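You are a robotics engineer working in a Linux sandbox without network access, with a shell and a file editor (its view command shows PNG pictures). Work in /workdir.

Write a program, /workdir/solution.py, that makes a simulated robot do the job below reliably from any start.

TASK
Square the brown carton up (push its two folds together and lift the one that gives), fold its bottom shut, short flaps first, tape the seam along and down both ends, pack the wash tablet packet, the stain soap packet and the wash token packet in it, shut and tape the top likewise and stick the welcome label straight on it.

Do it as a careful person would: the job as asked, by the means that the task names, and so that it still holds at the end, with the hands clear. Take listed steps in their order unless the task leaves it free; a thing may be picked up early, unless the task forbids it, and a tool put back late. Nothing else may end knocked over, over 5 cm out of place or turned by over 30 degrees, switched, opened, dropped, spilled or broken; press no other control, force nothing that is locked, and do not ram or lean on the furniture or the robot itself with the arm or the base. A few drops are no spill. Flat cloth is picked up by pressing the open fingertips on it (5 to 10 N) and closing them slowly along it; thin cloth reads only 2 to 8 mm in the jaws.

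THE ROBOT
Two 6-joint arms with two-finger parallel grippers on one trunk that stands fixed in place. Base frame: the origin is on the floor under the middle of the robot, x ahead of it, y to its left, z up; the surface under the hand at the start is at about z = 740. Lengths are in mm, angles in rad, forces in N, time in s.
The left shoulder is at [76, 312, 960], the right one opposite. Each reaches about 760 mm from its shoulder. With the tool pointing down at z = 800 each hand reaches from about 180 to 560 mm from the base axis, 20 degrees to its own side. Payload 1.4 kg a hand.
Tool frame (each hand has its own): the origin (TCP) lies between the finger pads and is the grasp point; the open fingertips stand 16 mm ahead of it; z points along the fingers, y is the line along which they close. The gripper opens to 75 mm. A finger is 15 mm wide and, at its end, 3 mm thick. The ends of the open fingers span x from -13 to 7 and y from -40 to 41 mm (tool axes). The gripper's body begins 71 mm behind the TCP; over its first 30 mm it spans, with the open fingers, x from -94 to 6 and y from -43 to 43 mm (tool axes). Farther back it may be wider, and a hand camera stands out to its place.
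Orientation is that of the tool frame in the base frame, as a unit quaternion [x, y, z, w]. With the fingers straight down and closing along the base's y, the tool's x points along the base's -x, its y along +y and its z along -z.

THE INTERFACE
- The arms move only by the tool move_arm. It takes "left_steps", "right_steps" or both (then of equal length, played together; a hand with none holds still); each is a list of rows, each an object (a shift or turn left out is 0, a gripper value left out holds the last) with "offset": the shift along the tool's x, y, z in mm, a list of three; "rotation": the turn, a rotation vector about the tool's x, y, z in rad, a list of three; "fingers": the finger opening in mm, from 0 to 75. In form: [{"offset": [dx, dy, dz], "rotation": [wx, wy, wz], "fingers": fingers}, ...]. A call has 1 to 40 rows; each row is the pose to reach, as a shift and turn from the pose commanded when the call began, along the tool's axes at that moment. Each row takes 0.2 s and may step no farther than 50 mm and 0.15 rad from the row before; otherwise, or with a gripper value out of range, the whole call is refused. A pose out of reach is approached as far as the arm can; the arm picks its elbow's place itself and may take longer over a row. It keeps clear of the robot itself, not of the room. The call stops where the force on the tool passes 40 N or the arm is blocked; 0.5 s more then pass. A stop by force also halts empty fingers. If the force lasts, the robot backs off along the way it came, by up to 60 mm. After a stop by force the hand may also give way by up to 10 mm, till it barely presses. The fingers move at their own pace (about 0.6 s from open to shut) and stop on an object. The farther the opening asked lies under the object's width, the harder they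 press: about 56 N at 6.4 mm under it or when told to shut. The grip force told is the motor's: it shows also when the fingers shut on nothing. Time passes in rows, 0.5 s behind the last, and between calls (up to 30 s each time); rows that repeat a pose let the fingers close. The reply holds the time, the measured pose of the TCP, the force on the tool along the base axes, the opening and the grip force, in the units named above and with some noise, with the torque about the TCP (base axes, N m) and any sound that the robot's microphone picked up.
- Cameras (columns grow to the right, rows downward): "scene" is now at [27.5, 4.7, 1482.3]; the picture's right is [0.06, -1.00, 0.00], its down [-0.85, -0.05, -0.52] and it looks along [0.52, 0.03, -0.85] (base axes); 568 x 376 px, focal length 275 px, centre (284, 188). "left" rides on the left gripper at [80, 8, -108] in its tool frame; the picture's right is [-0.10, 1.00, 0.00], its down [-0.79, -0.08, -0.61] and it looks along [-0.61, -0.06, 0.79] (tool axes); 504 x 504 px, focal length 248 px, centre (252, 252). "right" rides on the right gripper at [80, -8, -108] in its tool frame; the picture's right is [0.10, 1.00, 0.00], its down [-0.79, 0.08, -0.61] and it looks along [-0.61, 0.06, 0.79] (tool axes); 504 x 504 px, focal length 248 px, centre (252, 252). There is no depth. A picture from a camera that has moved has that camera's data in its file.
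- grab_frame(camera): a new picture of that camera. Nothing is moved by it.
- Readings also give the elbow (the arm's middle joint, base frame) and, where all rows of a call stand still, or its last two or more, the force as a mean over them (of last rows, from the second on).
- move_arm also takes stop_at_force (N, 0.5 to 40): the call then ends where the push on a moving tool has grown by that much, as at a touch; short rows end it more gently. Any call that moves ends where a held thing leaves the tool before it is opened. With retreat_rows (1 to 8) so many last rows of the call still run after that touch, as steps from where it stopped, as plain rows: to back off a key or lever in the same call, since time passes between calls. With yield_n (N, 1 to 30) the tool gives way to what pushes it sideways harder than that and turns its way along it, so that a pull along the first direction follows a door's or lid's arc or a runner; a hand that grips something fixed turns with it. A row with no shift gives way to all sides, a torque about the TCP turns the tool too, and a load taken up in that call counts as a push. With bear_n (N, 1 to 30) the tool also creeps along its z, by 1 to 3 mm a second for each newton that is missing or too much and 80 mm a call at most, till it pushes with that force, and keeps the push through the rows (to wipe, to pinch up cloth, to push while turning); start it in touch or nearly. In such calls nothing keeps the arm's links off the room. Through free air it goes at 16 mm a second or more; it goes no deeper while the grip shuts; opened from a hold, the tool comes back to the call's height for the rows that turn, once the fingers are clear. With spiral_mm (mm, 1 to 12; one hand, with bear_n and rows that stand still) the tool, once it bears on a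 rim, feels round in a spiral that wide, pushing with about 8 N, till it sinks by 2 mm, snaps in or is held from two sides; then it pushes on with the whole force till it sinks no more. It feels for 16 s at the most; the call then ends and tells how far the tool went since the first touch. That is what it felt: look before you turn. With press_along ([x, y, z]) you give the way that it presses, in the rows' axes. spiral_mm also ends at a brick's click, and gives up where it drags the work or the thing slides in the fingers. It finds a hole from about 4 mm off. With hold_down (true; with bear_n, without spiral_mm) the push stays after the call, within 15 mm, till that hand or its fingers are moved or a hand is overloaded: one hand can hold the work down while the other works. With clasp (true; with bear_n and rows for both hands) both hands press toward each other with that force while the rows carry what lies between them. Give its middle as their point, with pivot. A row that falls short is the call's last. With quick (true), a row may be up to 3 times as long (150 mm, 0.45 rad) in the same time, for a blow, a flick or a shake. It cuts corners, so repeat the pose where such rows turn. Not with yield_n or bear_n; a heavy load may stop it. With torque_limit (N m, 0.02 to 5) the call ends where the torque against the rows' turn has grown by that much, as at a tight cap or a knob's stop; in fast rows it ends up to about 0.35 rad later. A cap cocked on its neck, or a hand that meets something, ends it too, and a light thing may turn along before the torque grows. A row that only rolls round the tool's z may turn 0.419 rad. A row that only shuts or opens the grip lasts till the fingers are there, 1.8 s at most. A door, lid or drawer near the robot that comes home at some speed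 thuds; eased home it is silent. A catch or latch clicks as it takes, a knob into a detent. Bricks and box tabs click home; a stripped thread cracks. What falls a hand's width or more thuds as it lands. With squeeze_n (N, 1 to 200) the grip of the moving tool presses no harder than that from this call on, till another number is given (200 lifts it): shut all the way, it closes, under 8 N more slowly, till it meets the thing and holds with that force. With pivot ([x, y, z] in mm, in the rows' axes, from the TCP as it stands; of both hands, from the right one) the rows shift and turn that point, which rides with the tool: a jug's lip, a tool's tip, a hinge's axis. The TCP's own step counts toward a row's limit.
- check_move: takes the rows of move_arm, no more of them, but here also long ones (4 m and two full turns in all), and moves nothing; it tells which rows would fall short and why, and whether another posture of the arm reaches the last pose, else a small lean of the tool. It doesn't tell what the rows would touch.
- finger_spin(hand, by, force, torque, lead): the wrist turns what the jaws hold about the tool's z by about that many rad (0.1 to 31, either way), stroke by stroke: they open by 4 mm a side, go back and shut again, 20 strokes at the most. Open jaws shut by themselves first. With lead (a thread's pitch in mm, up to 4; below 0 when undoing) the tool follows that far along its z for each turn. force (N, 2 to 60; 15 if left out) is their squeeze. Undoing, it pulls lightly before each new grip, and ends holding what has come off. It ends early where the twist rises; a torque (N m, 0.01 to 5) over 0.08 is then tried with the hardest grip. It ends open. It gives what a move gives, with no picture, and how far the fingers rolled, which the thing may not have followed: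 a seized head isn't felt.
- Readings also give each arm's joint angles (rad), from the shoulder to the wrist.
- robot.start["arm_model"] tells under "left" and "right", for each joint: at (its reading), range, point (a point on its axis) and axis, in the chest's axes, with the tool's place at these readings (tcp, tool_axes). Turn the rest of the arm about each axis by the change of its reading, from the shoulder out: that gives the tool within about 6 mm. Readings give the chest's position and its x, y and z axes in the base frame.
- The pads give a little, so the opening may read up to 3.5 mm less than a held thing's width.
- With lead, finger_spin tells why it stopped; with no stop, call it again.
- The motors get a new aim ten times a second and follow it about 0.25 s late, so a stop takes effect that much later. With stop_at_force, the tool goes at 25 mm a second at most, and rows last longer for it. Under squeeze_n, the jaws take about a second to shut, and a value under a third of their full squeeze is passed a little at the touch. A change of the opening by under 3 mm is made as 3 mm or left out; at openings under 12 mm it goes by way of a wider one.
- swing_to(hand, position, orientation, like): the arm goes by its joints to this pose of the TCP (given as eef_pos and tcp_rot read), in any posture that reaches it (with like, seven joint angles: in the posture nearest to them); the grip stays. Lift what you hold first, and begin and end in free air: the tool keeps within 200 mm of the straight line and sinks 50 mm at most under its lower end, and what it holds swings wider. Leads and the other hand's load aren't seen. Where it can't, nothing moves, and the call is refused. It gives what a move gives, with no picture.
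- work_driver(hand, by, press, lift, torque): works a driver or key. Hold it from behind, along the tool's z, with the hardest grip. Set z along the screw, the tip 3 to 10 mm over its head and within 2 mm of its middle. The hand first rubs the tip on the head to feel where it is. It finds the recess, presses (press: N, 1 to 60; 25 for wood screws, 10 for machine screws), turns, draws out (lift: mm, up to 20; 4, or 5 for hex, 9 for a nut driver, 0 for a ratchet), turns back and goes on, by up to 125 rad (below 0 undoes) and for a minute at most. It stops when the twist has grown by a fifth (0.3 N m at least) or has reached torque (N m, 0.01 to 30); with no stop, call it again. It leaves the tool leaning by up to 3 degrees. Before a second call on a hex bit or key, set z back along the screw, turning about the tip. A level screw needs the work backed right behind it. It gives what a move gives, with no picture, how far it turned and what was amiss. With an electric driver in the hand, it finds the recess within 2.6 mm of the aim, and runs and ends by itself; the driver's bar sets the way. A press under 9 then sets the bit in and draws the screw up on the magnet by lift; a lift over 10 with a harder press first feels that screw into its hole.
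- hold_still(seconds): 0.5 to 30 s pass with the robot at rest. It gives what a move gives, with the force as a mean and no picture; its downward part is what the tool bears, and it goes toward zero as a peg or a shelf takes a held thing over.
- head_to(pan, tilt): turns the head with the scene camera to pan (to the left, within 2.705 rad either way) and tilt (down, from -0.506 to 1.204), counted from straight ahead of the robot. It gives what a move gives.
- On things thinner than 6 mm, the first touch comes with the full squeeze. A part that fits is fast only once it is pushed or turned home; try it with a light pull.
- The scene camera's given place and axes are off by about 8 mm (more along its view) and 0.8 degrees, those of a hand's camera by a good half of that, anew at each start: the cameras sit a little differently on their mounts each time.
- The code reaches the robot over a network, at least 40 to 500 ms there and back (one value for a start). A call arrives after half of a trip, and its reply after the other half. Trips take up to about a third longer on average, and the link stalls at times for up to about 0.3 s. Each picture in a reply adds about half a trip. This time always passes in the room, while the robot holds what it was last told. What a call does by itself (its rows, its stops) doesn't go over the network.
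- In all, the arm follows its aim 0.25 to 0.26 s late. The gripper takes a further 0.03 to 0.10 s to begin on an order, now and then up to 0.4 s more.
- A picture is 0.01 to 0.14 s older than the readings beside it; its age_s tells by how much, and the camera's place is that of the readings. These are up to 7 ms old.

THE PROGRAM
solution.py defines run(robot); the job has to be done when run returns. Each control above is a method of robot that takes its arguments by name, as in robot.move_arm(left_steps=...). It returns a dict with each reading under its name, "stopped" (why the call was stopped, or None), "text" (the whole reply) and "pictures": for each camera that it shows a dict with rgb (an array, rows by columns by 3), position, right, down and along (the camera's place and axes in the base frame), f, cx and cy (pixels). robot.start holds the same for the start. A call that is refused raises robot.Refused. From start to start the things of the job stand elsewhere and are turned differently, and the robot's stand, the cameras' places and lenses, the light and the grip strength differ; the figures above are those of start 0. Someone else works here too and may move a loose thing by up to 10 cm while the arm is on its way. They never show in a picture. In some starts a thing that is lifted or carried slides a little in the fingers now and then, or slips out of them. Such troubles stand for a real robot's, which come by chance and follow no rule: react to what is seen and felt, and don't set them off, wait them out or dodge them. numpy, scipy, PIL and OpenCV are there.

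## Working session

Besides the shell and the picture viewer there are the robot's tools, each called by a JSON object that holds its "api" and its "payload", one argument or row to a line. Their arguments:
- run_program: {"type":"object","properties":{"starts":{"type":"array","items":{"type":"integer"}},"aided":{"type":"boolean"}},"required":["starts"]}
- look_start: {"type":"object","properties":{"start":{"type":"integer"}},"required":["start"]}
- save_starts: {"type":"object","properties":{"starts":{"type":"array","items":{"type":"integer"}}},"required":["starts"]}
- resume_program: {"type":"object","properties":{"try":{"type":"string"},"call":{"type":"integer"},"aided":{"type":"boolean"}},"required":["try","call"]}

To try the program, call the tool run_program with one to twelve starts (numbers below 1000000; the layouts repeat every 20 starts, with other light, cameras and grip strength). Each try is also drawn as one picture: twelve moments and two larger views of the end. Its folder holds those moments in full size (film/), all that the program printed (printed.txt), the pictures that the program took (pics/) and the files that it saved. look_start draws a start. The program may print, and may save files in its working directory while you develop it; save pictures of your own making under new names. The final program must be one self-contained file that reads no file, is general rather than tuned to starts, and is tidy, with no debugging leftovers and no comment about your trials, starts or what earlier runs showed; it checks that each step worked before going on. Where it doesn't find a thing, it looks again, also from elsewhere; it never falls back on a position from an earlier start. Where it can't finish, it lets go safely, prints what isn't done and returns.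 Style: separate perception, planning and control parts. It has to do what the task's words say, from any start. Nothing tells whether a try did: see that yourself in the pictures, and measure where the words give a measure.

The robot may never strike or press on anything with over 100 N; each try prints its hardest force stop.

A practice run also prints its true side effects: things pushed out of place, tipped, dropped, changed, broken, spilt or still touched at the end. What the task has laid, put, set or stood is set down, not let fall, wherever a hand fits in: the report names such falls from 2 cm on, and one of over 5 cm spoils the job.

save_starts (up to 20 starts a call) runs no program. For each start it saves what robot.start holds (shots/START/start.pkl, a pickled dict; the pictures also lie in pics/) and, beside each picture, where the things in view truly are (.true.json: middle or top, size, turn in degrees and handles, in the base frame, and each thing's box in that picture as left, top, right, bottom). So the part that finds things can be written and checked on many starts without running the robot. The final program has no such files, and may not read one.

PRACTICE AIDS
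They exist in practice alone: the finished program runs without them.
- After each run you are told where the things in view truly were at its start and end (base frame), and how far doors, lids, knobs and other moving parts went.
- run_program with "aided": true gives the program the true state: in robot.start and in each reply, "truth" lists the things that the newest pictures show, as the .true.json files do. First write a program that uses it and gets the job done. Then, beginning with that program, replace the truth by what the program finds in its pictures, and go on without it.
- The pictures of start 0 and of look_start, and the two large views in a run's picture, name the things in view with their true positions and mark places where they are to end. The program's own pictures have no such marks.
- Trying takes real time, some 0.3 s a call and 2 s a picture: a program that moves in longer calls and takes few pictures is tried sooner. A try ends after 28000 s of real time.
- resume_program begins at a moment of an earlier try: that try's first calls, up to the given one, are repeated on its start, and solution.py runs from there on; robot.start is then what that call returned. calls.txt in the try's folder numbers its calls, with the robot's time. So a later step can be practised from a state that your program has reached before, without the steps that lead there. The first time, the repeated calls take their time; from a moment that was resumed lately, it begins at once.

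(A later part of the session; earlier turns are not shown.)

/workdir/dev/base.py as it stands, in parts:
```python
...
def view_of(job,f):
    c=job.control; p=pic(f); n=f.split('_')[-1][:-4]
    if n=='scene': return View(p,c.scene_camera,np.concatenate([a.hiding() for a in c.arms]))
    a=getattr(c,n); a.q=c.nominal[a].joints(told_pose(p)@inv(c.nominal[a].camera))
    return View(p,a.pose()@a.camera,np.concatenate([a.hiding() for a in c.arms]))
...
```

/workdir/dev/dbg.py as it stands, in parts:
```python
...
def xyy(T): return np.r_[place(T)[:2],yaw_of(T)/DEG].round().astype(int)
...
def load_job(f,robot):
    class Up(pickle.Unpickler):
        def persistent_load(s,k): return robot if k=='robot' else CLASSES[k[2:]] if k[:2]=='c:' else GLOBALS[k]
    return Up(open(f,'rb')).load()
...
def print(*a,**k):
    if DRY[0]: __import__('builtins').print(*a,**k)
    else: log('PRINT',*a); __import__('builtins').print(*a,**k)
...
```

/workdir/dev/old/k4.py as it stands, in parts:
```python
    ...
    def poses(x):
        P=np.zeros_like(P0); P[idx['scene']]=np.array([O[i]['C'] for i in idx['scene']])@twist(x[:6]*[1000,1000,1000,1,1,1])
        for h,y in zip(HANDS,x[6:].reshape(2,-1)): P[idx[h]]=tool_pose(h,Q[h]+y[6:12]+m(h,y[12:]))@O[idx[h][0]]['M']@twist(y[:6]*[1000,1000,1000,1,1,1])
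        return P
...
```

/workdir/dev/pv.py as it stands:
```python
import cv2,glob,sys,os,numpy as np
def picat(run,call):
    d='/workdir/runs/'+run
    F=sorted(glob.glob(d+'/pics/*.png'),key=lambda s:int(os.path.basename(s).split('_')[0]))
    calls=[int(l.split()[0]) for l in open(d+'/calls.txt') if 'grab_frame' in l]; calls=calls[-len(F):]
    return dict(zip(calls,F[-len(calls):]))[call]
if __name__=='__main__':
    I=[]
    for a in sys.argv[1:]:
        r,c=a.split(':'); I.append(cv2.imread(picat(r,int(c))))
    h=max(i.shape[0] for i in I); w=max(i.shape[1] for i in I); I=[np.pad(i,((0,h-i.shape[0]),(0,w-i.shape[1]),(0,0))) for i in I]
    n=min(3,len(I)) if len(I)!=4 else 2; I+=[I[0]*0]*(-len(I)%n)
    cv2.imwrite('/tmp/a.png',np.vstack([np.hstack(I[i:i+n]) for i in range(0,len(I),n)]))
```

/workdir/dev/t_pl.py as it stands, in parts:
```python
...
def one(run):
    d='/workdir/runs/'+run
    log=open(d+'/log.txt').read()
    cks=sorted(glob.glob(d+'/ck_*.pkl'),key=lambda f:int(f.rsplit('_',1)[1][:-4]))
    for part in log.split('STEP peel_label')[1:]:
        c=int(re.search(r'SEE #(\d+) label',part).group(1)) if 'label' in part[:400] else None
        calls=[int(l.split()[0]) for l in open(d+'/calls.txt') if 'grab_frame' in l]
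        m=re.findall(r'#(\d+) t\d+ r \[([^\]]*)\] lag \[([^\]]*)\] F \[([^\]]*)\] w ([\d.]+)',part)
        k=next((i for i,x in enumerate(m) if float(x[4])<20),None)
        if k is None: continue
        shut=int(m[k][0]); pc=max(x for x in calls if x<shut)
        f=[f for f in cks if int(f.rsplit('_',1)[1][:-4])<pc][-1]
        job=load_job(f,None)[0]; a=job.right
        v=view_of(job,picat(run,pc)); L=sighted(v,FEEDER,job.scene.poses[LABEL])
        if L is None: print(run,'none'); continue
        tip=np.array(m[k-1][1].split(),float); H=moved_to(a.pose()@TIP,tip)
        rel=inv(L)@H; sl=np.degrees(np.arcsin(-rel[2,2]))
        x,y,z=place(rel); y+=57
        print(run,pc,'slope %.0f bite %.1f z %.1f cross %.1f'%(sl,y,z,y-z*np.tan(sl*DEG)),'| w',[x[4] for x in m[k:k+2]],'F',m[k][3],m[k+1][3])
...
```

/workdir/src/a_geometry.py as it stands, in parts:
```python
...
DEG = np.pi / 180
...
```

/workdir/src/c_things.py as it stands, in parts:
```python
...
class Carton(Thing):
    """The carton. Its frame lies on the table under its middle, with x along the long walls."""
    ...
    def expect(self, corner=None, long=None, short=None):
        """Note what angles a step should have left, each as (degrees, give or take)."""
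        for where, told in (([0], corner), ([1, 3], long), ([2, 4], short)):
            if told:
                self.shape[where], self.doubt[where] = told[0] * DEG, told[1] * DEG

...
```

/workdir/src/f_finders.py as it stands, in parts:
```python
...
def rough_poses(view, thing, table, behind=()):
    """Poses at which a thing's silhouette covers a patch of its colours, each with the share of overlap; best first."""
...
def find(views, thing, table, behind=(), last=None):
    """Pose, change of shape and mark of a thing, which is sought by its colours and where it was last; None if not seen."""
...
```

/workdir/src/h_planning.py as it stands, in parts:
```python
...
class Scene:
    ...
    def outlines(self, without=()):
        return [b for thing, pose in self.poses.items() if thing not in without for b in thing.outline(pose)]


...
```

```bash
cd /workdir/src; cat g_checks.py p_eyes.py r_job.py
```

```text
# ======================================================================================================================
# Perception: telling whether a step has worked
# ======================================================================================================================


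def colour_share(views, points, colours, behind=()):
    """The greatest share of some points that has one of some colours, in any view that shows a good part of them."""
    found = [view.sample(coloured(view, colours), view.project(points))[view.shows(points, behind)] for view in views]
    return max((shown.mean() for shown in found if len(shown) > len(points) / 3), default=0.0)


def gone(view, thing, pose, behind):
    """Whether bare table shows where a thing should be."""
    drawn = silhouette(view, thing.outline(pose)) & open_to_view(view, behind)
    return drawn.sum() > 40 and coloured(view, ["table"])[drawn].mean() > 0.4


def likeliest(view, cartons, table, behind):
    """Of some shapes that the carton may have, the one whose silhouette fits the view best."""
    return max(cartons, key=lambda carton: max((overlap for overlap, _ in rough_poses(view, carton, table, behind)), default=0))


def short_flaps_in(view, middle):
    """Whether both short flaps lie level, bright against the dark gap between them. `middle` has its y away from the camera."""
    def brightness(xs):
        points = carry(middle, [(x, y, SHORT_HINGE) for x in xs for y in (12, 22, 32, 42)])
        return np.median(view.sample(view.tones, view.project(points))[:, 0])

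    return all(brightness(end * np.array([50, 58, 66])) - brightness(end * np.array([8, 14, 20])) > 0.25 for end in (1, -1))


def long_flap_fold(views, carton, pose, flap, behind):
    """The angle by which a long flap of the standing carton is folded in, judged by where its rim shows best."""
    def support(angle):
        blocks = carton.outline(pose, (angle - carton.shape[flap]) * np.eye(5)[flap])
        own = blocks.pop(3 * flap - 2)
        rims = [Outline(view, view.pose, [own], blocks + behind, 3) for view in views]
        return sum((rim.likely.max(1) - 0.25) @ (rim.local[:, 2] > -0.4) for rim in rims)

    return max(np.arange(-12, 93, 4) * DEG, key=support)


def seam_taped(views, middle):
    """Whether tape lies on both long flaps all along the seam."""
    return all(colour_share(views, carry(middle, [(x, y, LONG_HINGE + 2) for x in np.linspace(-95, 95, 20)]), ["tape"]) > 0.8 for y in (-8, 8))


def half_shut(views, table, behind, last):
    """Shape and pose of the carton with one taped end: on its open flaps, on an end wall or on its bottom."""
    on_flaps, on_end, on_bottom = shapes = Carton("on flaps", 90, 90), Carton("on end", 90, 90), Carton("on bottom", 90)
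    on_bottom.expect(corner=(90, 4), long=(0, 4), short=(0, 4))
    fits = {shape: fit for shape in shapes if (fit := find(views, shape, table, behind, last))}
    if not fits:
        raise Trouble("the carton is not to be found")
    shape = max(fits, key=lambda shape: fits[shape][2])
    pose = fits[shape][0]
    if shape is not on_end:
        shape = on_flaps if seam_taped(views, pose @ on_flaps.middle()) else on_bottom
    return shape, pose


def shows_inside(view, packet, middle):
    """Whether a packet's colour shows through the mouth of the open carton."""
    mouth = silhouette(view, [Block(middle @ shift(0, 0, SHORT_HINGE), (LONG, SHORT, 1))])
    return np.sum(mouth & coloured(view, [packet.colours[0] + " in the carton"])) > 60


class Eyes:
    """Takes the pictures that perception needs and keeps the scene up to date."""

    def __init__(self, control, carton):
        self.control, self.scene, self.carton = control, control.scene, carton
        self.views = []         # those of the latest glance

    def survey(self):
        """Look at the table from many postures, calibrate the arms and cameras by that, and find all things."""
        control, scene = self.control, self.scene
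        self.stand_back(rest_pose, OPEN)
        control.note(control.robot.head_to(pan=0, tilt=1.05))
        overview = control.view()
        hand_views, postures = {arm: [] for arm in control.arms}, {arm: [] for arm in control.arms}
        for arm in control.arms:
            for q in survey_postures(arm, scene):
                control.travel(arm, arm.pose(q))
                hand_views[arm].append(control.view(arm))
                postures[arm].append(arm.q)
            control.travel(arm, rest_pose(arm))
        camera, errors, agreement = calibrate([overview], hand_views, postures)
        if agreement < 0.25:
            raise Trouble("the cameras' pictures do not agree with each other")
        overview.put(overview.pose @ camera)
        for arm in control.arms:
            vars(arm).update(vars(adjusted(arm, errors[arm])))
            for view, q in zip(hand_views[arm], postures[arm]):
                view.put(arm.pose(q) @ arm.camera)
        views = hand_views[control.left] + hand_views[control.right]
        scene.table = find_table(overview)
        marks = {thing: find([overview], thing, scene.table) for thing in [self.carton] + PACKETS}
        common, camera, _ = level_frame(overview, views, {thing: found[0] for thing, found in marks.items() if found})
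        for arm in control.arms:
            arm.base = common @ arm.base
        for view in views:
            view.put(common @ view.pose)
        overview.put(common @ overview.pose @ camera)
        control.scene_camera, scene.table = overview.pose, find_table(overview)
        scene.unseen = scene.sides(scene.table[:, 1].min(), scene.table[:, 1].max())
        for thing in [LEAFLET, LABEL, GUN, self.carton] + PACKETS:
            if not any(self.update(thing, [first] + [v for v in [overview] + views if v is not first]) for first in [overview] + views):
                raise Trouble("the %s is not to be found" % thing.name)

    def stand_back(self, where, opening=None):
        """Take both hands to their places; the higher one goes first, unless the other is in its way."""
        first, second = sorted(self.control.arms, key=lambda arm: -arm.tip()[2])
        for arm, excuses in ((first, [Trouble]), (second, []), (first, [])):
            if np.linalg.norm(place(where(arm)) - place(arm.pose())) > 40:
                with contextlib.suppress(*excuses):
                    self.control.travel(arm, where(arm), None if arm.holding else opening)

    def update(self, thing, views):
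        """Fit one thing to the views. False if they do not show it."""
        scene = self.scene
        behind, last = scene.outlines([thing]), scene.poses.get(thing)
        found = find(views, thing, scene.table, behind, last)
        mark = found[2] if found else 1.5
        if thing in PACKETS and mark < 1.8:
            rolled = thing.rolled()
            better = find(views, rolled, scene.table, behind, None if last is None else shift(0, 0, rolled.level - thing.level) @ last)
            if better and better[2] > mark + 0.15:
                found = better
                vars(thing).update(vars(rolled))
        if found:
            scene.poses[thing] = found[0]
            thing.reshape(found[1])
        return bool(found)

    def glance(self, thing, arms):
        """Look for a thing with the scene camera and with some hands, as they stand."""
        self.views = [self.control.view()] + [self.control.view(arm) for arm in arms]
        return self.update(thing, self.views)

    def gauge_grip(self, arm):
        """See how the thing in a hand sits between its pads now."""
        thing, arm.holding = arm.holding, None      # so that it is not taken to hide itself
        views = [self.control.view(), self.control.view(arm)]
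        arm.holding, arm.grip = thing, seen_grip(views, thing, arm.pose(), arm.grip)

    def tell_stance(self):
        """Find the carton whose one seam is taped, and see which way up it is."""
        scene, carton = self.scene, self.carton
        self.stand_back(watch_pose)
        views = [self.control.view()] + [self.control.view(arm) for arm in self.control.arms]
        shape, scene.poses[carton] = half_shut(views, scene.table, scene.outlines([carton]), facing_ahead(scene.poses[carton]))
        vars(carton).update(vars(shape))

    def review(self):
        """Find anew the small things that are no longer where they were seen last. Returns them."""
        scene, view = self.scene, self.control.view()
        moved = [thing for thing in PACKETS + [GUN] if thing in scene.poses and gone(view, thing, scene.poses[thing], scene.outlines([thing]))]
        for thing in moved:
            self.locate(thing)
        return moved

    def confirm(self, thing, arms):
        """Look again at a thing that has just been handled."""
        if not self.glance(thing, arms):
            self.locate(thing)

    def locate(self, thing):
        """Get the arms out of the way and find a thing; look from other places if that fails."""
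        arms = [arm for arm in self.control.arms if not arm.holding]
        for where in (watch_pose, rest_pose) if thing is self.carton else (rest_pose, watch_pose):
            self.stand_back(where)
            if self.glance(thing, arms if where is watch_pose else []):
                return self.scene.poses[thing]
        for arm in arms:
            for q in survey_postures(arm, self.scene, 3):
                self.control.travel(arm, arm.pose(q))
                if self.glance(thing, [arm]):
                    return self.scene.poses[thing]
            self.control.travel(arm, rest_pose(arm))
        raise Trouble("the %s is not to be found" % thing.name)


# ======================================================================================================================
# The job
# ======================================================================================================================


class Worker:
    """What all steps share: the scene, the arms, the eyes, and ways of getting hands to a thing."""

    def __init__(self, robot):
        self.scene, self.carton = Scene(), Carton()
        self.control = Control(robot, self.scene)
        self.eyes = Eyes(self.control, self.carton)
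        self.left, self.right = self.arms = self.control.arms
        self.stations = None
        self.taken_from = {}        # for each thing, the poses from which it has been picked up

    def around(self, *things):
        """The blocks to keep off while working on some things."""
        return self.scene.blocks(things + ("table",))

    def span(self):
        """How far the two hands' fingertips are from each other."""
        return np.linalg.norm(self.left.tip() - self.right.tip())

    def ways(self, moves, work, *things):
        return {move.arm: move.path(work, self.around(*things)) for move in moves}

    def mark(self, moves, work, *things):
        return min(move.best(work, self.around(*things), None, HOPELESS)[0] for move in moves)

    def low_route(self, thing, goal):
        """The way of a small thing to a goal: just over the table or, if packets are in the way, just over them."""
        scene, start = self.scene, self.scene.poses[thing]
        low = (thing, self.carton) if self.carton.flat() else (thing,)
        way = shift(0, 0, 14) @ slide_route(thing, start, goal, self.around(*low), scene.table, 20)
        if clearance(carry_balls(way[1:-1], thing.balls()), self.around(*low)).min() < 5:
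            way = shift(0, 0, 48) @ slide_route(thing, start, goal, self.around(*low, *PACKETS), scene.table, 20)
        return np.r_[start[None], way, goal[None]]

    def go_to_start(self, paths, opening):
        """Bring hands to where their paths begin; a hand that is in the way goes to rest first."""
        control = self.control
        for arm, path in paths.items():
            needed = arm.balls(arm.joints(path if arm.other not in paths else path[:1])).reshape(-1, 4)
            if ball_gap(needed, arm.other.balls()) < 40:
                control.travel(arm.other, rest_pose(arm.other))
            control.travel(arm, path[0], opening[arm] if isinstance(opening, dict) else opening)

    def take(self, arm, thing, pose):
        """Close a hand on a packet or the gun at a tool pose."""
        control = self.control
        control.follow({arm: pose}, 10)
        control.settle({arm: pose})
        control.grip([arm], 0, squeeze_n=thing.squeeze)
        if not -7 < arm.width - thing.width < 5:
            control.grip([arm], OPEN)
            control.lift([arm], 60)
            self.eyes.locate(thing)
            raise Trouble("the %s was missed" % thing.name)
        self.taken_from.setdefault(thing, []).append(self.scene.poses.pop(thing))
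        meant, reached = inv(self.taken_from[thing][-1]) @ np.array([pose, arm.pose()])
        arm.holding, arm.grip = thing, moved_to(meant, [reached[0, 3], meant[1, 3], reached[2, 3]])     # the jaws centre it

    def set_down(self, arm, goal, opening):
        """Lower what a hand holds from just above a pose until it stands, and let go."""
        control, thing, pose = self.control, arm.holding, goal @ arm.grip
        control.settle({arm: shift(0, 0, 12) @ pose}, 3)
        control.follow({arm: shift(0, 0, -12) @ control.aim(arm)}, 5)
        if arm.emptied():
            raise Trouble("the %s has slipped out of the hand" % thing.name)
        arm.holding, self.scene.poses[thing] = None, goal
        control.follow({arm: arm.pressing(pose, -EZ)}, 5)
        control.grip([arm], opening)

    def put_back(self, arm):
        """Lay what a hand holds down where it was picked up."""
        control, thing = self.control, arm.holding
        spot = self.taken_from[thing][-1]
        control.travel(arm, shift(0, 0, 70) @ spot @ arm.grip, step=25)
        control.follow({arm: shift(0, 0, 12) @ spot @ arm.grip}, 10)
        self.set_down(arm, spot, thing.opening)
        control.lift([arm], 70)
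        self.eyes.confirm(thing, [arm])

    def carrying_mark(self, arm, thing, spot):
        """How easy it is for a hand to take a packet or the gun to a spot."""
        if gap_between(spot, self.scene.poses[thing])[0] == 0:
            return 1.0
        return self.mark([carrying_move(arm, thing, self.low_route(thing, spot))], HERE, thing)

    def carry_low(self, arm, thing, spot):
        """Take a packet or the gun to a spot, hardly lifting it."""
        def plan(pose):
            return self.ways([carrying_move(arm, thing, self.low_route(thing, spot))], HERE, thing)

        path = self.approach(thing, plan, thing.opening)[arm]
        self.take(arm, thing, path[1])
        self.control.follow({arm: np.r_[path[2:-2], [shift(0, 0, 14) @ spot @ arm.grip]]}, 15)
        self.set_down(arm, spot, thing.opening)
        self.control.lift([arm], 60)

    def approach(self, thing, plan, opening=0.0):
        """Go to the start of the paths that plan(pose of the thing) gives, and see that the thing is still there."""
        for _ in range(4):
            pose = self.scene.poses[thing]
            paths = plan(pose)
            self.go_to_start(paths, opening)
            if not self.eyes.glance(thing, paths):
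                self.eyes.locate(thing)
            elif np.less(gap_between(pose, self.scene.poses[thing]), (10, 0.09)).all():
                return {arm: self.scene.poses[thing] @ inv(pose) @ path for arm, path in paths.items()}
        raise Trouble("the %s does not stay where it is seen" % thing.name)


def part(paths, which):
    return {arm: path[which] for arm, path in paths.items()}


def dragging(arm, path, load):
    """Commands that press the fingertips down along a path and overcome the friction of what they drag."""
    ahead = unit(np.gradient(place(path @ TIP), axis=0) + 1e-6)
    return np.r_[arm.pressing(path[:1], -load * EZ), arm.pressing(path, load * (0.5 * ahead - EZ))]
```

```bash
cd /workdir/src; cat s_carton.py
```

```text
BENT = 35 * DEG        # a long flap that leans in this far can be pressed flat from above


class CartonWork(Worker):
    """Squaring, turning and folding the carton."""

    def slide_flat(self):
        """Slide the flat carton to where both hands can get at its folds."""
        carton, goal = self.carton, self.stations.flat

        def plan(pose):
            route = slide_route(carton, pose, goal, self.around(carton), self.scene.table)
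            route = route[:max(3, np.searchsorted(np.maximum.accumulate(gap_between(pose, route)[1]), 50 * DEG))]
            moves = max(flat_sliding_moves(self.arms, route), key=lambda pair: self.mark(pair, HERE, carton))
            return self.ways(moves, HERE, carton)

        for _ in range(6):
            pose = self.scene.poses[carton]
            if np.less(gap_between(pose, goal), (45, 0.2)).all() and self.mark(squaring_moves(self.arms), pose, carton) > 0:
                return
            paths = self.approach(carton, plan)
            self.control.follow(part(paths, 1), 10)
            self.control.follow({arm: dragging(arm, path[1:-1], 6) for arm, path in paths.items()}, 10)
            self.control.lift(self.arms)
            self.scene.poses[carton] = ridden(self.scene.poses[carton], paths, 1, -2)
            self.eyes.confirm(carton, self.arms)

    def square_up(self):
        """Open the flat carton into a tube."""
        carton, height = self.carton, 6.5       # the fingertip has to meet the fold's edge, neither under nor over it
        for _ in range(7):
            if carton.flat():
                self.slide_flat()
            if carton.shape[0] >= 58 * DEG:
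                return
            height += self.lift_fold(height)
            self.eyes.locate(carton)
        raise Trouble("the carton does not open")

    def lift_fold(self, height):
        """Push the two folds together, lift the one that gives, and take it far enough over that the tube stays open.

        Returns by how much higher the fingertip should meet a flat carton that has not opened.
        """
        carton, control, (left, right) = self.carton, self.control, self.arms
        corner = carton.shape[0]
        paths = self.approach(carton, lambda pose: self.ways(squaring_moves(self.arms, corner), pose, carton))
        pose, angles, lifting = self.scene.poses[carton], squaring_angles(corner), Contact(right)
        outward, hinge = pose[:3, 0], carry(pose, [(LONG - SHORT * np.cos(corner)) / 2, 0, 0])
        control.follow(part(paths, 1), 10)
        control.follow({arm: arm.pressing(path[1], -3 * EZ) for arm, path in paths.items()}, 6)
        bar = shift(0, 0, left.tip()[2] - TABLE) @ paths[left][3]
        arc = shift(0, 0, right.tip()[2] - TABLE + height - 3) @ paths[right][3:]
        barring = shift(14 * -outward + 3 * EZ) @ bar, shift(3 * EZ) @ bar, *[left.pressing(bar, -3 * EZ)] * 3
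        for held, gap in zip(barring, (14, 10, 6, 2, -5)):
            control.follow({left: held, right: lifting.command(shift(gap * outward) @ arc[0])}, 6)
            lifting.learn(0.8 * (gap > 0))

        def push(k, force, rise=0.0, step=8.0):
            slope = min(angles[k], 90 * DEG) / 2.5
            inward = -np.cos(slope) * outward - np.sin(slope) * EZ
            control.follow({left: left.pressing(bar, 0.7 * force * outward - 4 * EZ),
                            right: lifting.command(shift(0, 0, rise) @ arc[k], force * inward)}, step)
            lifting.learn(0.6 if angles[k] < 40 * DEG else 0.2)

        def overshot():
            return np.hypot((right.tip() - hinge) @ outward, right.tip()[2] - TABLE) < SHORT - 16

        def start_opening():
            """Lift the fold of the flat carton under a hard push. The folds come nearer to each other only if it opens."""
            for force in (3, 6, 9):
                push(0, force)
            if overshot():
                return -2.5
            shut = self.span()
            for force, rise in ((12, 4), (13, 12), (14, 22)):
                push(0, force, rise)
            for force in (14, 20):
                push(1, force)
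                push(2, 9)
                if self.span() < shut - 3:
                    return -1.5 * overshot()
            return 2.0

        higher = start_opening() if carton.flat() else 0.0
        if higher:
            push(0, 6, 4)
            push(0, 0, 4)
            carton.expect(corner=(8, 10))
        else:
            for k in range(3 if carton.flat() else 0, len(angles)):
                push(k, np.interp(angles[k], np.array([30, 45, 60]) * DEG, [9, 5, 4]))
            for k in np.flatnonzero(angles > 70 * DEG)[-2::-1]:
                push(k, 0, step=12)
            carton.expect(corner=(75, 10))
        control.follow({arm: shift(-arm.side * 35 * outward + 25 * EZ) @ arm.pose() for arm in self.arms}, 10)
        self.scene.poses[carton] = pose @ shift(SHORT / 2 * (np.cos(carton.shape[0]) - np.cos(corner)), 0, 0)
        return higher

    def clasping(self, start, goal, spin=0.0):
        """Each hand's mark and move for taking the carton from start to goal."""
        clasp = Clasp(self.carton, start, goal, spin)
        kinds = [clasp.holding_move] if spin else [clasp.holding_move, clasp.shoving_move]
        marked = [[(self.mark([move], HERE, self.carton), move) for move in (kind(arm) for kind in kinds)] for arm in self.arms]
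        return zip(*(max(options, key=lambda option: option[0]) for options in marked))

    def clasp(self, goal, spin=0.0):
        """Take the carton between both hands to a place, spinning it about the line between them."""
        carton, control, openings = self.carton, self.control, {}

        def plan(pose):
            _, moves = self.clasping(pose, goal, spin)
            openings.update({move.arm: move.opening for move in moves})
            return self.ways(moves, HERE, carton)

        def pressed(arm, which, force):
            tips = [place(paths[hand][which] @ TIP) for hand in (arm, arm.other)]
            return arm.pressing(paths[arm][which], force * unit(tips[1] - tips[0]) + EZ)

        def squeezing(which):
            return {arm: pressed(arm, which, squeeze) for arm in self.arms}

        paths = self.approach(carton, plan, openings)
        give = max(gap_between(pressed(arm, np.s_[:], 9), path)[0].max() for arm, path in paths.items())
        squeeze = 9 if spin else 9 * min(1, 45 / give)      # the robot halts an arm that trails its command too far
        control.follow(part(paths, 1), 15)
        control.settle(part(paths, 1), 3)
        control.follow(part(paths, 2), 8)
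        control.follow(squeezing(2), 4)
        span = self.span()
        for some in np.array_split(np.arange(3, len(paths[self.left]) - 3), 1 + int(spin)):
            control.follow(squeezing(some), 12, 0.08)
            if self.span() < span - 18:     # the fingertips have slipped off the walls
                control.follow({arm: shift(0, 0, np.array([0, 40])) @ shift(0, arm.side * 30, 0) @ path[some[-1]] for arm, path in paths.items()}, 10)
                return
        control.follow(squeezing(-3), 5)
        control.follow(part(paths, np.s_[-3:-1]), 6)
        control.follow(part(paths, -1), 15)
        self.scene.poses[carton] = goal

    def shift_shut(self, goal):
        """Take the shut carton to a place, or as far toward it as the hands can turn it at once."""
        carton, pose = self.carton, self.scene.poses[self.carton]
        stages = blend(pose, nearest_like(goal, pose), np.array([1, 0.7, 0.5, 0.3]))
        marks = np.array([sorted(next(self.clasping(pose, stage))) for stage in stages])
        best = np.minimum(marks, [0.0, 0.3]).sum(1).argmax()        # one hand with a good hold is enough
        if marks[best, 0] > HOPELESS:
            self.clasp(stages[best])
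            self.eyes.confirm(carton, self.arms)

    def stand_up(self):
        """Tip the open tube so that its bottom flaps point up."""
        carton, scene = self.carton, self.scene
        if carton.stance == "lying":
            self.square_up()
            self.tip_up()
        self.eyes.stand_back(watch_pose)
        shapes = [Carton("lying", 70)] + [Carton("on flaps", corner) for corner in (102, 116)]      # seen from its other end
        seen = likeliest(self.control.view(), shapes, scene.table, scene.outlines([carton]))
        carton.stance = seen.stance
        carton.expect(corner=(seen.shape[0] / DEG, 10), long=(0, 4), short=(0, 4))
        self.eyes.locate(carton)
        if carton.stance == "lying":
            raise Trouble("the carton did not stand up")

    def tip_up(self):
        """Lift the lying tube by its near upper flap, over its far edge, until it stands."""
        carton, control, station = self.carton, self.control, self.stations.crosswise["on flaps"]

        def plan(pose):
            goals = [shift(-share * max(station[0, 3] - 315, 0), 0, 0) @ station for share in (0, 0.5, 1)]
            moves = [tipping_move(arm, carton, tipped(carton, facing_right(pose), goal)) for goal in goals for arm in self.arms]
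            marks = [self.mark([move], HERE, carton) - 0.1 * (k // 2) for k, move in enumerate(moves)]
            plan.goal = goals[np.argmax(marks) // 2]
            return self.ways([moves[np.argmax(marks)]], HERE, carton)

        (arm, path), = self.approach(carton, plan, 44).items()
        level = np.flatnonzero(gap_between(path[0], path)[1] < 0.1)[-1]
        control.settle({arm: path[0]})
        control.follow({arm: path[1]}, 10)
        control.settle({arm: path[1]})
        control.grip([arm], 20)
        control.follow({arm: path[2:level + 1]}, 8)
        control.grip([arm], 0, squeeze_n=200)
        control.follow({arm: path[level:-1]}, 10, 0.06)
        control.grip([arm], 50)
        control.follow({arm: path[-1]})
        self.scene.poses[carton] = plan.goal

    def turn_over(self):
        """Stand the carton on its taped bottom; if it slips in the hands, it may come to rest on an end wall first."""
        carton, station = self.carton, self.stations.flipping

        def ease(pose):
            return min(next(self.clasping(pose, nearest_like(station, pose), spin)))

        for _ in range(4):
            self.eyes.tell_stance()
            if carton.stance == "on bottom":
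                return
            spin = np.pi if carton.stance == "on flaps" else np.pi / 2
            for slack in (0.1, 0.3, 0.6, 1.0):
                if ease(self.scene.poses[carton]) > ease(station) - slack:
                    break
                self.shift_shut(station)
            self.clasp(nearest_like(station, self.scene.poses[carton]), spin)
        raise Trouble("the carton does not turn over")

    def turn_by_flap(self, goal):
        """Take the carton to a place by one of its upright long flaps."""
        carton, control = self.carton, self.control

        def plan(pose):
            route = slide_route(carton, pose, nearest_like(goal, pose), self.around(carton), self.scene.table)
            moves = [flap_carrying_move(arm, carton, route) for arm in self.arms]
            return self.ways([max(moves, key=lambda move: self.mark([move], HERE, carton))], HERE, carton)

        (arm, path), = self.approach(carton, plan, 50).items()
        control.follow({arm: path[1]}, 12)
        control.settle({arm: path[1]})
        control.grip([arm], 0, squeeze_n=200)
        control.follow({arm: shift(0, 0, 3) @ path[1:-1]}, 12, 0.08)
        control.settle({arm: path[-2]})
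        control.grip([arm], 50)
        control.follow({arm: path[-1]})
        self.scene.poses[carton] = path[-2] @ inv(path[1]) @ self.scene.poses[carton]
        self.eyes.locate(carton)

    def bring(self, goal, moves, facing):
        """See to it that the standing carton is near a station and that some moves can be done on it."""
        carton = self.carton
        for _ in range(4):
            pose = self.scene.poses[carton]
            distance, angle = gap_between(pose, nearest_like(goal, pose))
            if distance < 40 and angle < 0.15 and (self.mark(moves, facing(pose) @ carton.middle(), carton)
                                                   > self.mark(moves, goal @ carton.middle(), carton) - 0.25):
                return
            if carton.shape[[1, 3]].max() < 20 * DEG:
                self.turn_by_flap(goal)
            else:
                self.shift_shut(goal)

    def crosswise(self):
        self.bring(self.stations.crosswise[self.carton.stance], crosswise_moves(self.arms, self.carton.stance), facing_right)

    def true_up(self):
        """Make the standing tube square, so that its short flaps fit between the long walls."""
        carton, control = self.carton, self.control

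        def plan(pose):
            route = blend(facing_right(pose), self.stations.crosswise[carton.stance], np.linspace(0, 1, 4))
            return self.ways(truing_moves(self.arms, route, np.linspace(carton.shape[0], past_square, 4)), HERE, carton)

        for _ in range(4):
            skew = np.pi / 2 - carton.shape[0]
            if abs(skew) < 5.5 * DEG:
                return
            past_square = np.pi / 2 + np.clip(skew, -10 * DEG, 10 * DEG)
            paths = self.approach(carton, plan, 50)
            control.follow(part(paths, 1), 12)
            control.settle(part(paths, 1))
            control.grip(self.arms, 0, squeeze_n=200)
            control.follow(part(paths, np.s_[2:-1]), 10, 0.08)
            control.settle(part(paths, -2), 2.5)
            control.grip(self.arms, 50)
            control.follow(part(paths, -1))
            self.scene.poses[carton] = nearest_like(self.stations.crosswise[carton.stance], self.scene.poses[carton])
            carton.expect(corner=(90, 8))
            self.eyes.locate(carton)

    def lengthwise(self):
        self.bring(self.stations.lengthwise[self.carton.stance], closing_moves(self.arms), facing_ahead)

    def fold_shut(self):
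        """Fold the upper flaps in, the short ones first; each of them only if it still stands."""
        carton = self.carton
        if carton.shape[[2, 4]].min() < 45 * DEG:
            self.crosswise()
            if carton.stance == "on flaps":
                self.true_up()
            self.fold_short_flaps()
        for arm in self.arms:
            self.lengthwise()
            if carton.shape[self.long_flap(arm)] < BENT:
                self.fold_long_flap(arm)

    def long_flap(self, arm):
        """The number in the carton's shape of the long flap on a hand's side."""
        return 1 if arm.side * self.scene.poses[self.carton][0, 0] > 0 else 3

    def fold_short_flaps(self):
        """Fold both short flaps in and pinch them against their walls, so that they spring back no higher than level."""
        carton, control = self.carton, self.control
        paths = self.approach(carton, lambda pose: self.ways(short_flap_moves(self.arms), facing_right(pose) @ carton.middle(), carton), 60)
        left_way = facing_right(self.scene.poses[carton])[:3, 0] * -1

        def deep(inset, up=0.0):
            return {arm: shift(arm.side * (18 - inset) * left_way + up * EZ) @ path[-1] for arm, path in paths.items()}

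        control.follow(part(paths, 1), 10)
        control.settle(part(paths, 1), 3)
        control.follow(part(paths, np.s_[2:]), 6)
        control.follow(deep(10, -6), 2, fingers=dict.fromkeys(self.arms, (60, 40)), squeeze_n=15)
        control.follow(deep(3, -10), 2, fingers=dict.fromkeys(self.arms, (40, 30)))
        for opening in (18, 11, 32):
            control.grip(self.arms, opening)
        control.follow(deep(15), 4, fingers=dict.fromkeys(self.arms, (32, 55)), squeeze_n=200)
        control.follow(deep(15, 70), 8)
        control.follow(deep(15, 125), 15)
        carton.expect(corner=(89, 3), long=(0, 4), short=(90, 12))
        self.eyes.locate(carton)
        if not short_flaps_in(self.eyes.views[0], facing_right(self.scene.poses[carton]) @ carton.middle()):
            carton.expect(short=(0, 20))
            raise Trouble("a short flap has not stayed down")

    def fold_long_flap(self, arm):
        """Bend the long flap on a hand's side deep in; it springs back about half way."""
        carton, control = self.carton, self.control
        paths = self.approach(carton, lambda pose: self.ways(long_flap_moves(arm), facing_ahead(pose) @ carton.middle(), carton))
        push, back, work = paths[arm], paths[arm.other], facing_ahead(self.scene.poses[carton]) @ carton.middle()
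        outward, hinge = arm.side * work[:3, 1], carry(work, [0, arm.side * (SHORT + BOARD) / 2, LONG_HINGE])
        control.follow({arm: push[1], arm.other: blend(back[0], back[1], 0.9)}, 10)
        control.settle({arm: push[1], arm.other: back[1]}, 3)
        force, backing = 2.5, 1.0
        for _ in range(30):     # each hand pushes only square to the card, so that it does not slide on it
            inward, up = (hinge - arm.tip()) @ outward, (arm.tip() - hinge)[2]
            angle = np.arctan2(inward, up) + 12 * DEG
            if angle > 99 * DEG or force > 11:
                break
            way, along = -np.cos(angle) * outward - np.sin(angle) * EZ, np.cos(angle) * EZ - np.sin(angle) * outward
            tip = hinge + np.clip(np.hypot(inward, up), 44, 53) * along
            hand = moved_to(blend(push[1], push[-1], np.clip(angle / (90 * DEG), 0, 1)), tip) @ inv(TIP)
            control.follow({arm: arm.pressing(hand, force * way),
                            arm.other: arm.other.pressing(back[1], (backing + 1.2 * force * np.cos(angle)) * outward - EZ)}, 7)
            force = max(force + 0.13 * (tip - arm.tip()) @ way, 0)
            backing += 0.1 * (place(back[1] @ TIP) - arm.other.tip()) @ outward
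        control.follow({arm: shift(0, 0, 4) @ arm.pose(), arm.other: back[0]}, 8)
        control.follow({arm: [shift(y * outward + z * EZ) @ push[-1] for y, z in ((3, 25), (21, 55), (48, 85))]}, 10)
        flap = self.long_flap(arm)
        carton.shape[flap], carton.doubt[flap] = 48 * DEG, 10 * DEG
        self.eyes.confirm(carton, self.arms)
        if self.gauge_long_flap(arm) < BENT:
            raise Trouble("a long flap has not stayed bent")

    def gauge_long_flap(self, arm):
        """Note how far the latest pictures show the long flap on a hand's side to be folded."""
        carton, flap = self.carton, self.long_flap(arm)
        carton.shape[flap] = long_flap_fold(self.eyes.views, carton, self.scene.poses[carton], flap, self.scene.outlines([carton]))
        return carton.shape[flap]


def nearest_like(goal, pose):
    """Of the carton's two like poses at a goal, the one that is turned least from a pose."""
    return goal if goal[:2, 0] @ pose[:2, 0] > 0 else goal @ turn(EZ, np.pi)


def facing_ahead(pose):
    """Of the carton's two like poses, the one whose x points away from the robot."""
    return pose if pose[0, 0] > 0 else pose @ turn(EZ, np.pi)


def facing_right(pose):
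    return pose if pose[1, 0] < 0 else pose @ turn(EZ, np.pi)


def ridden(pose, paths, first, last):
    """Where a thing gets to that lies under the fingertips of both hands while they go along their paths."""
    def line(k):
        a, b = (place(path[k] @ TIP) for path in paths.values())
        return frame((a + b) / 2, EZ, b - a)
    return line(last) @ inv(line(first)) @ pose
```

```bash
cd /workdir/dev; cat > t_su.py <<'E'
from base import *
from pv import picat
import re,time
def one(run):
    d='/workdir/runs/'+run
    log=open(d+'/log.txt').read()
    part=log.split('STEP tip_up')[1]
    c=[int(x) for x in re.findall(r'SEE #(\d+) carton',part)]
    cks=sorted(glob.glob(d+'/ck_*.pkl'),key=lambda f:int(f.rsplit('_',1)[1][:-4]))
    f=[f for f in cks if int(f.rsplit('_',1)[1][:-4])<c[1]][-1]
    job=load_job(f,None)[0]; sc=job.scene
    for p in PACKETS: sc.poses.pop(p,None)
    k=c[1]; V=[view_of(job,picat(run,k-1)),view_of(job,picat(run,k))]; V=[view_of(job,picat(run,k-2))]+V
    box=re.findall(r'box (.*)',part.split('SEE #%d'%k)[0])[-1]
    shapes=[Carton("lying", 70)] + [Carton("on flaps", corner) for corner in (102, 116)]
    t=time.time(); out=[]
    for s in shapes:
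        ov=max((o for o,_ in rough_poses(V[0],s,sc.table,sc.outlines([job.carton]))),default=0)
        s.expect(corner=(s.shape[0]/DEG,10),long=(0,4),short=(0,4))
        r=find(V,s,sc.table,sc.outlines([job.carton]),None)
        out.append('%.2f/%s'%(ov,'%.2f %s %.0f'%(r[2],xyy(r[0]),(s.shape[0]+r[1][0])/DEG) if r else '-'))
    print(run,box[:40],'|',' | '.join(out),'%.0fs'%(time.time()-t))
for r in sys.argv[1:]:
    try: one(r)
    except Exception as e: print(r,'ERR',repr(e))
E
python3 t_su.py $(cd ../runs; ls -d 107_start* 106_start2[5-8]) 2>&1 | grep -v "^ *#" | cut -c1-190; python3 pv.py 107_start37:300 107_start37:302 107_start37:303; sed -n 1,118p ../src/c_things.py
```

```text
106_start25 [338   3 -91] z866 tilt0 up180 W64  | 0.68/- | 0.75/1.80 [342   4  89] 115 | 0.77/1.78 [342   4  89] 115 6s
106_start26 [329  44 -90] z866 tilt0 up180 W63 FT=2 | 0.69/- | 0.74/1.77 [326  43  91] 117 | 0.83/1.77 [326  43  90] 117 6s
106_start27 [344  49 -90] z866 tilt0 up180 W75  | 0.70/- | 0.78/1.82 [352  48  90] 104 | 0.74/1.82 [352  48  90] 104 6s
106_start28 [ 494  -69 -104] z866 tilt0 up180 W58  | 0.80/- | 0.86/1.79 [491 -70  76] 127 | 0.91/1.80 [490 -70  76] 127 6s
107_start31 [343  33 -90] z866 tilt0 up180 W65 FT=2 | 0.66/- | 0.72/1.81 [336  30  90] 113 | 0.79/1.81 [336  30  90] 113 6s
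107_start32 [328  -7 -91] z866 tilt0 up180 W56  | 0.66/- | 0.70/1.79 [325  -6  90] 124 | 0.76/1.80 [325  -6  90] 124 6s
107_start33 [314  -9 -91] z866 tilt0 up180 W67  | 0.62/- | 0.70/1.78 [320 -12  90] 112 | 0.74/1.79 [320 -12  90] 112 5s
107_start34 [326 -23 -91] z866 tilt0 up180 W61  | 0.65/- | 0.71/1.76 [327 -20  89] 118 | 0.77/1.76 [327 -20  89] 118 5s
107_start35 [326   7 -92] z866 tilt0 up180 W74  | 0.64/- | 0.75/1.73 [320   6  88] 105 | 0.72/1.74 [320   6  88] 105 6s
107_start36 [326  20 -90] z866 tilt0 up180 W68 FT=2 | 0.65/- | 0.74/1.79 [321  19  91] 111 | 0.75/1.79 [321  19  91] 111 5s
107_start37 [322 -51 -91] z864 tilt2 up178 W76  | 0.58/- | 0.56/1.58 [319 -49  90] 104 | 0.54/1.57 [318 -48  91] 104 5s
107_start45 [317   8 -90] z866 tilt0 up180 W68  | 0.68/- | 0.76/1.78 [325  10  90] 111 | 0.79/1.78 [325  10  90] 111 5s
# ======================================================================================================================
# Models: the things of the job
# ======================================================================================================================

TABLE = 740.0
LONG, SHORT, BOARD, FLAP = 220.0, 150.0, 3.0, 75.0          # the carton's walls and flaps
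LONG_HINGE, SHORT_HINGE = 50.7, 46.7                        # the flaps' creases, from the middle of the walls
ON_FLAPS, ON_BOTTOM = LONG_HINGE + FLAP + 0.7, LONG_HINGE + 2.0     # height of the middle of a standing carton
FLOOR = BOARD / 2 - SHORT_HINGE                             # its inside floor, from that middle


def carton_blocks(pose, corner=np.pi / 2, upper=0, lower=0):
    """Walls and flaps of the carton, whose frame has x along the seam and z along the tube.

    `corner` is the angle between its walls; `upper` and `lower` tell how far the flaps are folded in, going round
    from the long one at +y to the short one at +x.
    """
    c, s = SHORT / 2 * np.cos(corner), SHORT / 2 * np.sin(corner)
    folds = np.array([[-LONG / 2 - c, s, 0], [LONG / 2 - c, s, 0], [LONG / 2 + c, -s, 0], [-LONG / 2 + c, -s, 0]])
    blocks = []
    for i in range(4):
        a, b = folds[i], folds[(i + 1) % 4]
        length, hinge = np.linalg.norm(b - a), (LONG_HINGE, SHORT_HINGE)[i % 2]
        wall = pose @ frame((a + b) / 2, EZ, b - a) @ shift(0, BOARD / 2, 0)
        blocks.append(Block(wall, (length, BOARD, 2 * hinge), "wall"))
        for up, angles, end in ((1, upper, "upper"), (-1, lower, "lower")):
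            flap = wall @ shift(0, 0, up * hinge) @ turn(EX, up * np.resize(angles, 4)[i]) @ shift(0, 0, up * (FLAP / 2 + 0.7))
            blocks.append(Block(flap, (length - 6, BOARD, FLAP), end + " flap"))
    return blocks


ROBOT_BLOCKS = [Block(shift(0, 0, 725), (310, 870, 250), "trunk"), Block(shift(-55, 0, 1150), (100, 90, 700), "neck"),
                Block(shift(55, 300, 925), (100, 100, 160), "shoulder"), Block(shift(55, -300, 925), (100, 100, 160), "shoulder")]
TABLE_BLOCK = Block(shift(700, 0, TABLE - 50), (1100, 2000, 100), "table")


class Thing:
    """A thing that rests on the table: its visible blocks, their colours and the height of its frame."""
    doubt = ()          # how uncertain the numbers of its shape are, if it has any
    red_parts = 0       # so many of its first parts may look like the table
    weight = width = 0.0

    def __init__(self, name, level, colours, parts, bulk=None, period=np.pi):
        self.name, self.level, self.colours, self.period = name, level, colours, period
        self.parts, self.bulk = parts, bulk or parts        # parts are fitted to pictures; bulk is kept clear of
        self.size = 2 * parts[0].half

    def outline(self, pose, change=()):
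        return [b.carried(pose) for b in self.parts]

    def blocks(self, pose):
        return [b.carried(pose) for b in self.bulk]

    def balls(self):
        return np.concatenate([b.balls(35) for b in self.bulk])

    def hull(self):
        """Balls that stand for it while it is carried."""
        return self.balls()

    def reshape(self, change):
        """Take over a change of shape that a fit has found."""


class Carton(Thing):
    """The carton. Its frame lies on the table under its middle, with x along the long walls."""
    name, level, colours, period = "carton", TABLE, ["card", "tape"], np.pi

    def __init__(self, stance="lying", corner=2, upper=0):
        self.stance = stance                                        # "lying", "on flaps", "on end" or "on bottom"
        self.shape = np.r_[corner, np.resize(upper, 4)] * DEG       # angle between the walls, folds of the upper flaps
        self.doubt = np.full(5, 1e-3)

    def expect(self, corner=None, long=None, short=None):
        """Note what angles a step should have left, each as (degrees, give or take)."""
        for where, told in (([0], corner), ([1, 3], long), ([2, 4], short)):
            if told:
                self.shape[where], self.doubt[where] = told[0] * DEG, told[1] * DEG

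    def middle(self, corner=None):
        """Its own frame (x along the seam, z along the tube) from the frame on the table."""
        if self.stance == "lying":
            return shift(0, 0, BOARD + SHORT / 2 * np.sin(self.shape[0] if corner is None else corner)) @ turn(EX, -np.pi / 2)
        if self.stance == "on end":
            return shift(FLAP / 2, 0, LONG / 2 + BOARD) @ turn(EY, np.pi / 2)
        return shift(0, 0, ON_FLAPS if self.stance == "on flaps" else ON_BOTTOM)

    def outline(self, pose, change=()):
        shape = self.shape + (change if len(change) else 0)
        return carton_blocks(pose @ self.middle(shape[0]), shape[0], shape[1:], np.pi / 2 * (self.stance == "on bottom"))

    def reshape(self, change):
        self.shape, self.doubt = self.shape + change, np.minimum(self.doubt, 3 * DEG)

    def flat(self):
        return self.shape[0] < 12 * DEG

    blocks = outline
    parts = bulk = property(lambda self: self.outline(np.eye(4)))


class Packet(Thing):
    weight, squeeze = 1.0, 14.0

    def __init__(self, name, colour, size):
        super().__init__(name, TABLE + size[2] / 2, [colour], [Block(np.eye(4), size)])
        self.width, self.opening = size[1], min(OPEN, size[1] + 22)

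    def rolled(self):
        """The same packet lying on its next long side."""
        return Packet(self.name, self.colours[0], self.size[[0, 2, 1]])


TABLETS, SOAP, TOKENS = PACKETS = [Packet("wash tablet packet", "blue", (88, 54, 36)), Packet("stain soap packet", "green", (84, 50, 30)),
                                   Packet("wash token packet", "yellow", (62, 34, 30))]
LEAFLET = Thing("leaflet", TABLE, ["white"], [Block(turn(EY, 29.5 * DEG) @ shift(2, 0, 152), (4, 420, 304))], period=2 * np.pi)
LEAFLET.bulk = [Block(turn(EY, 29.5 * DEG) @ shift(30, 0, 152), (60, 420, 304))]
```

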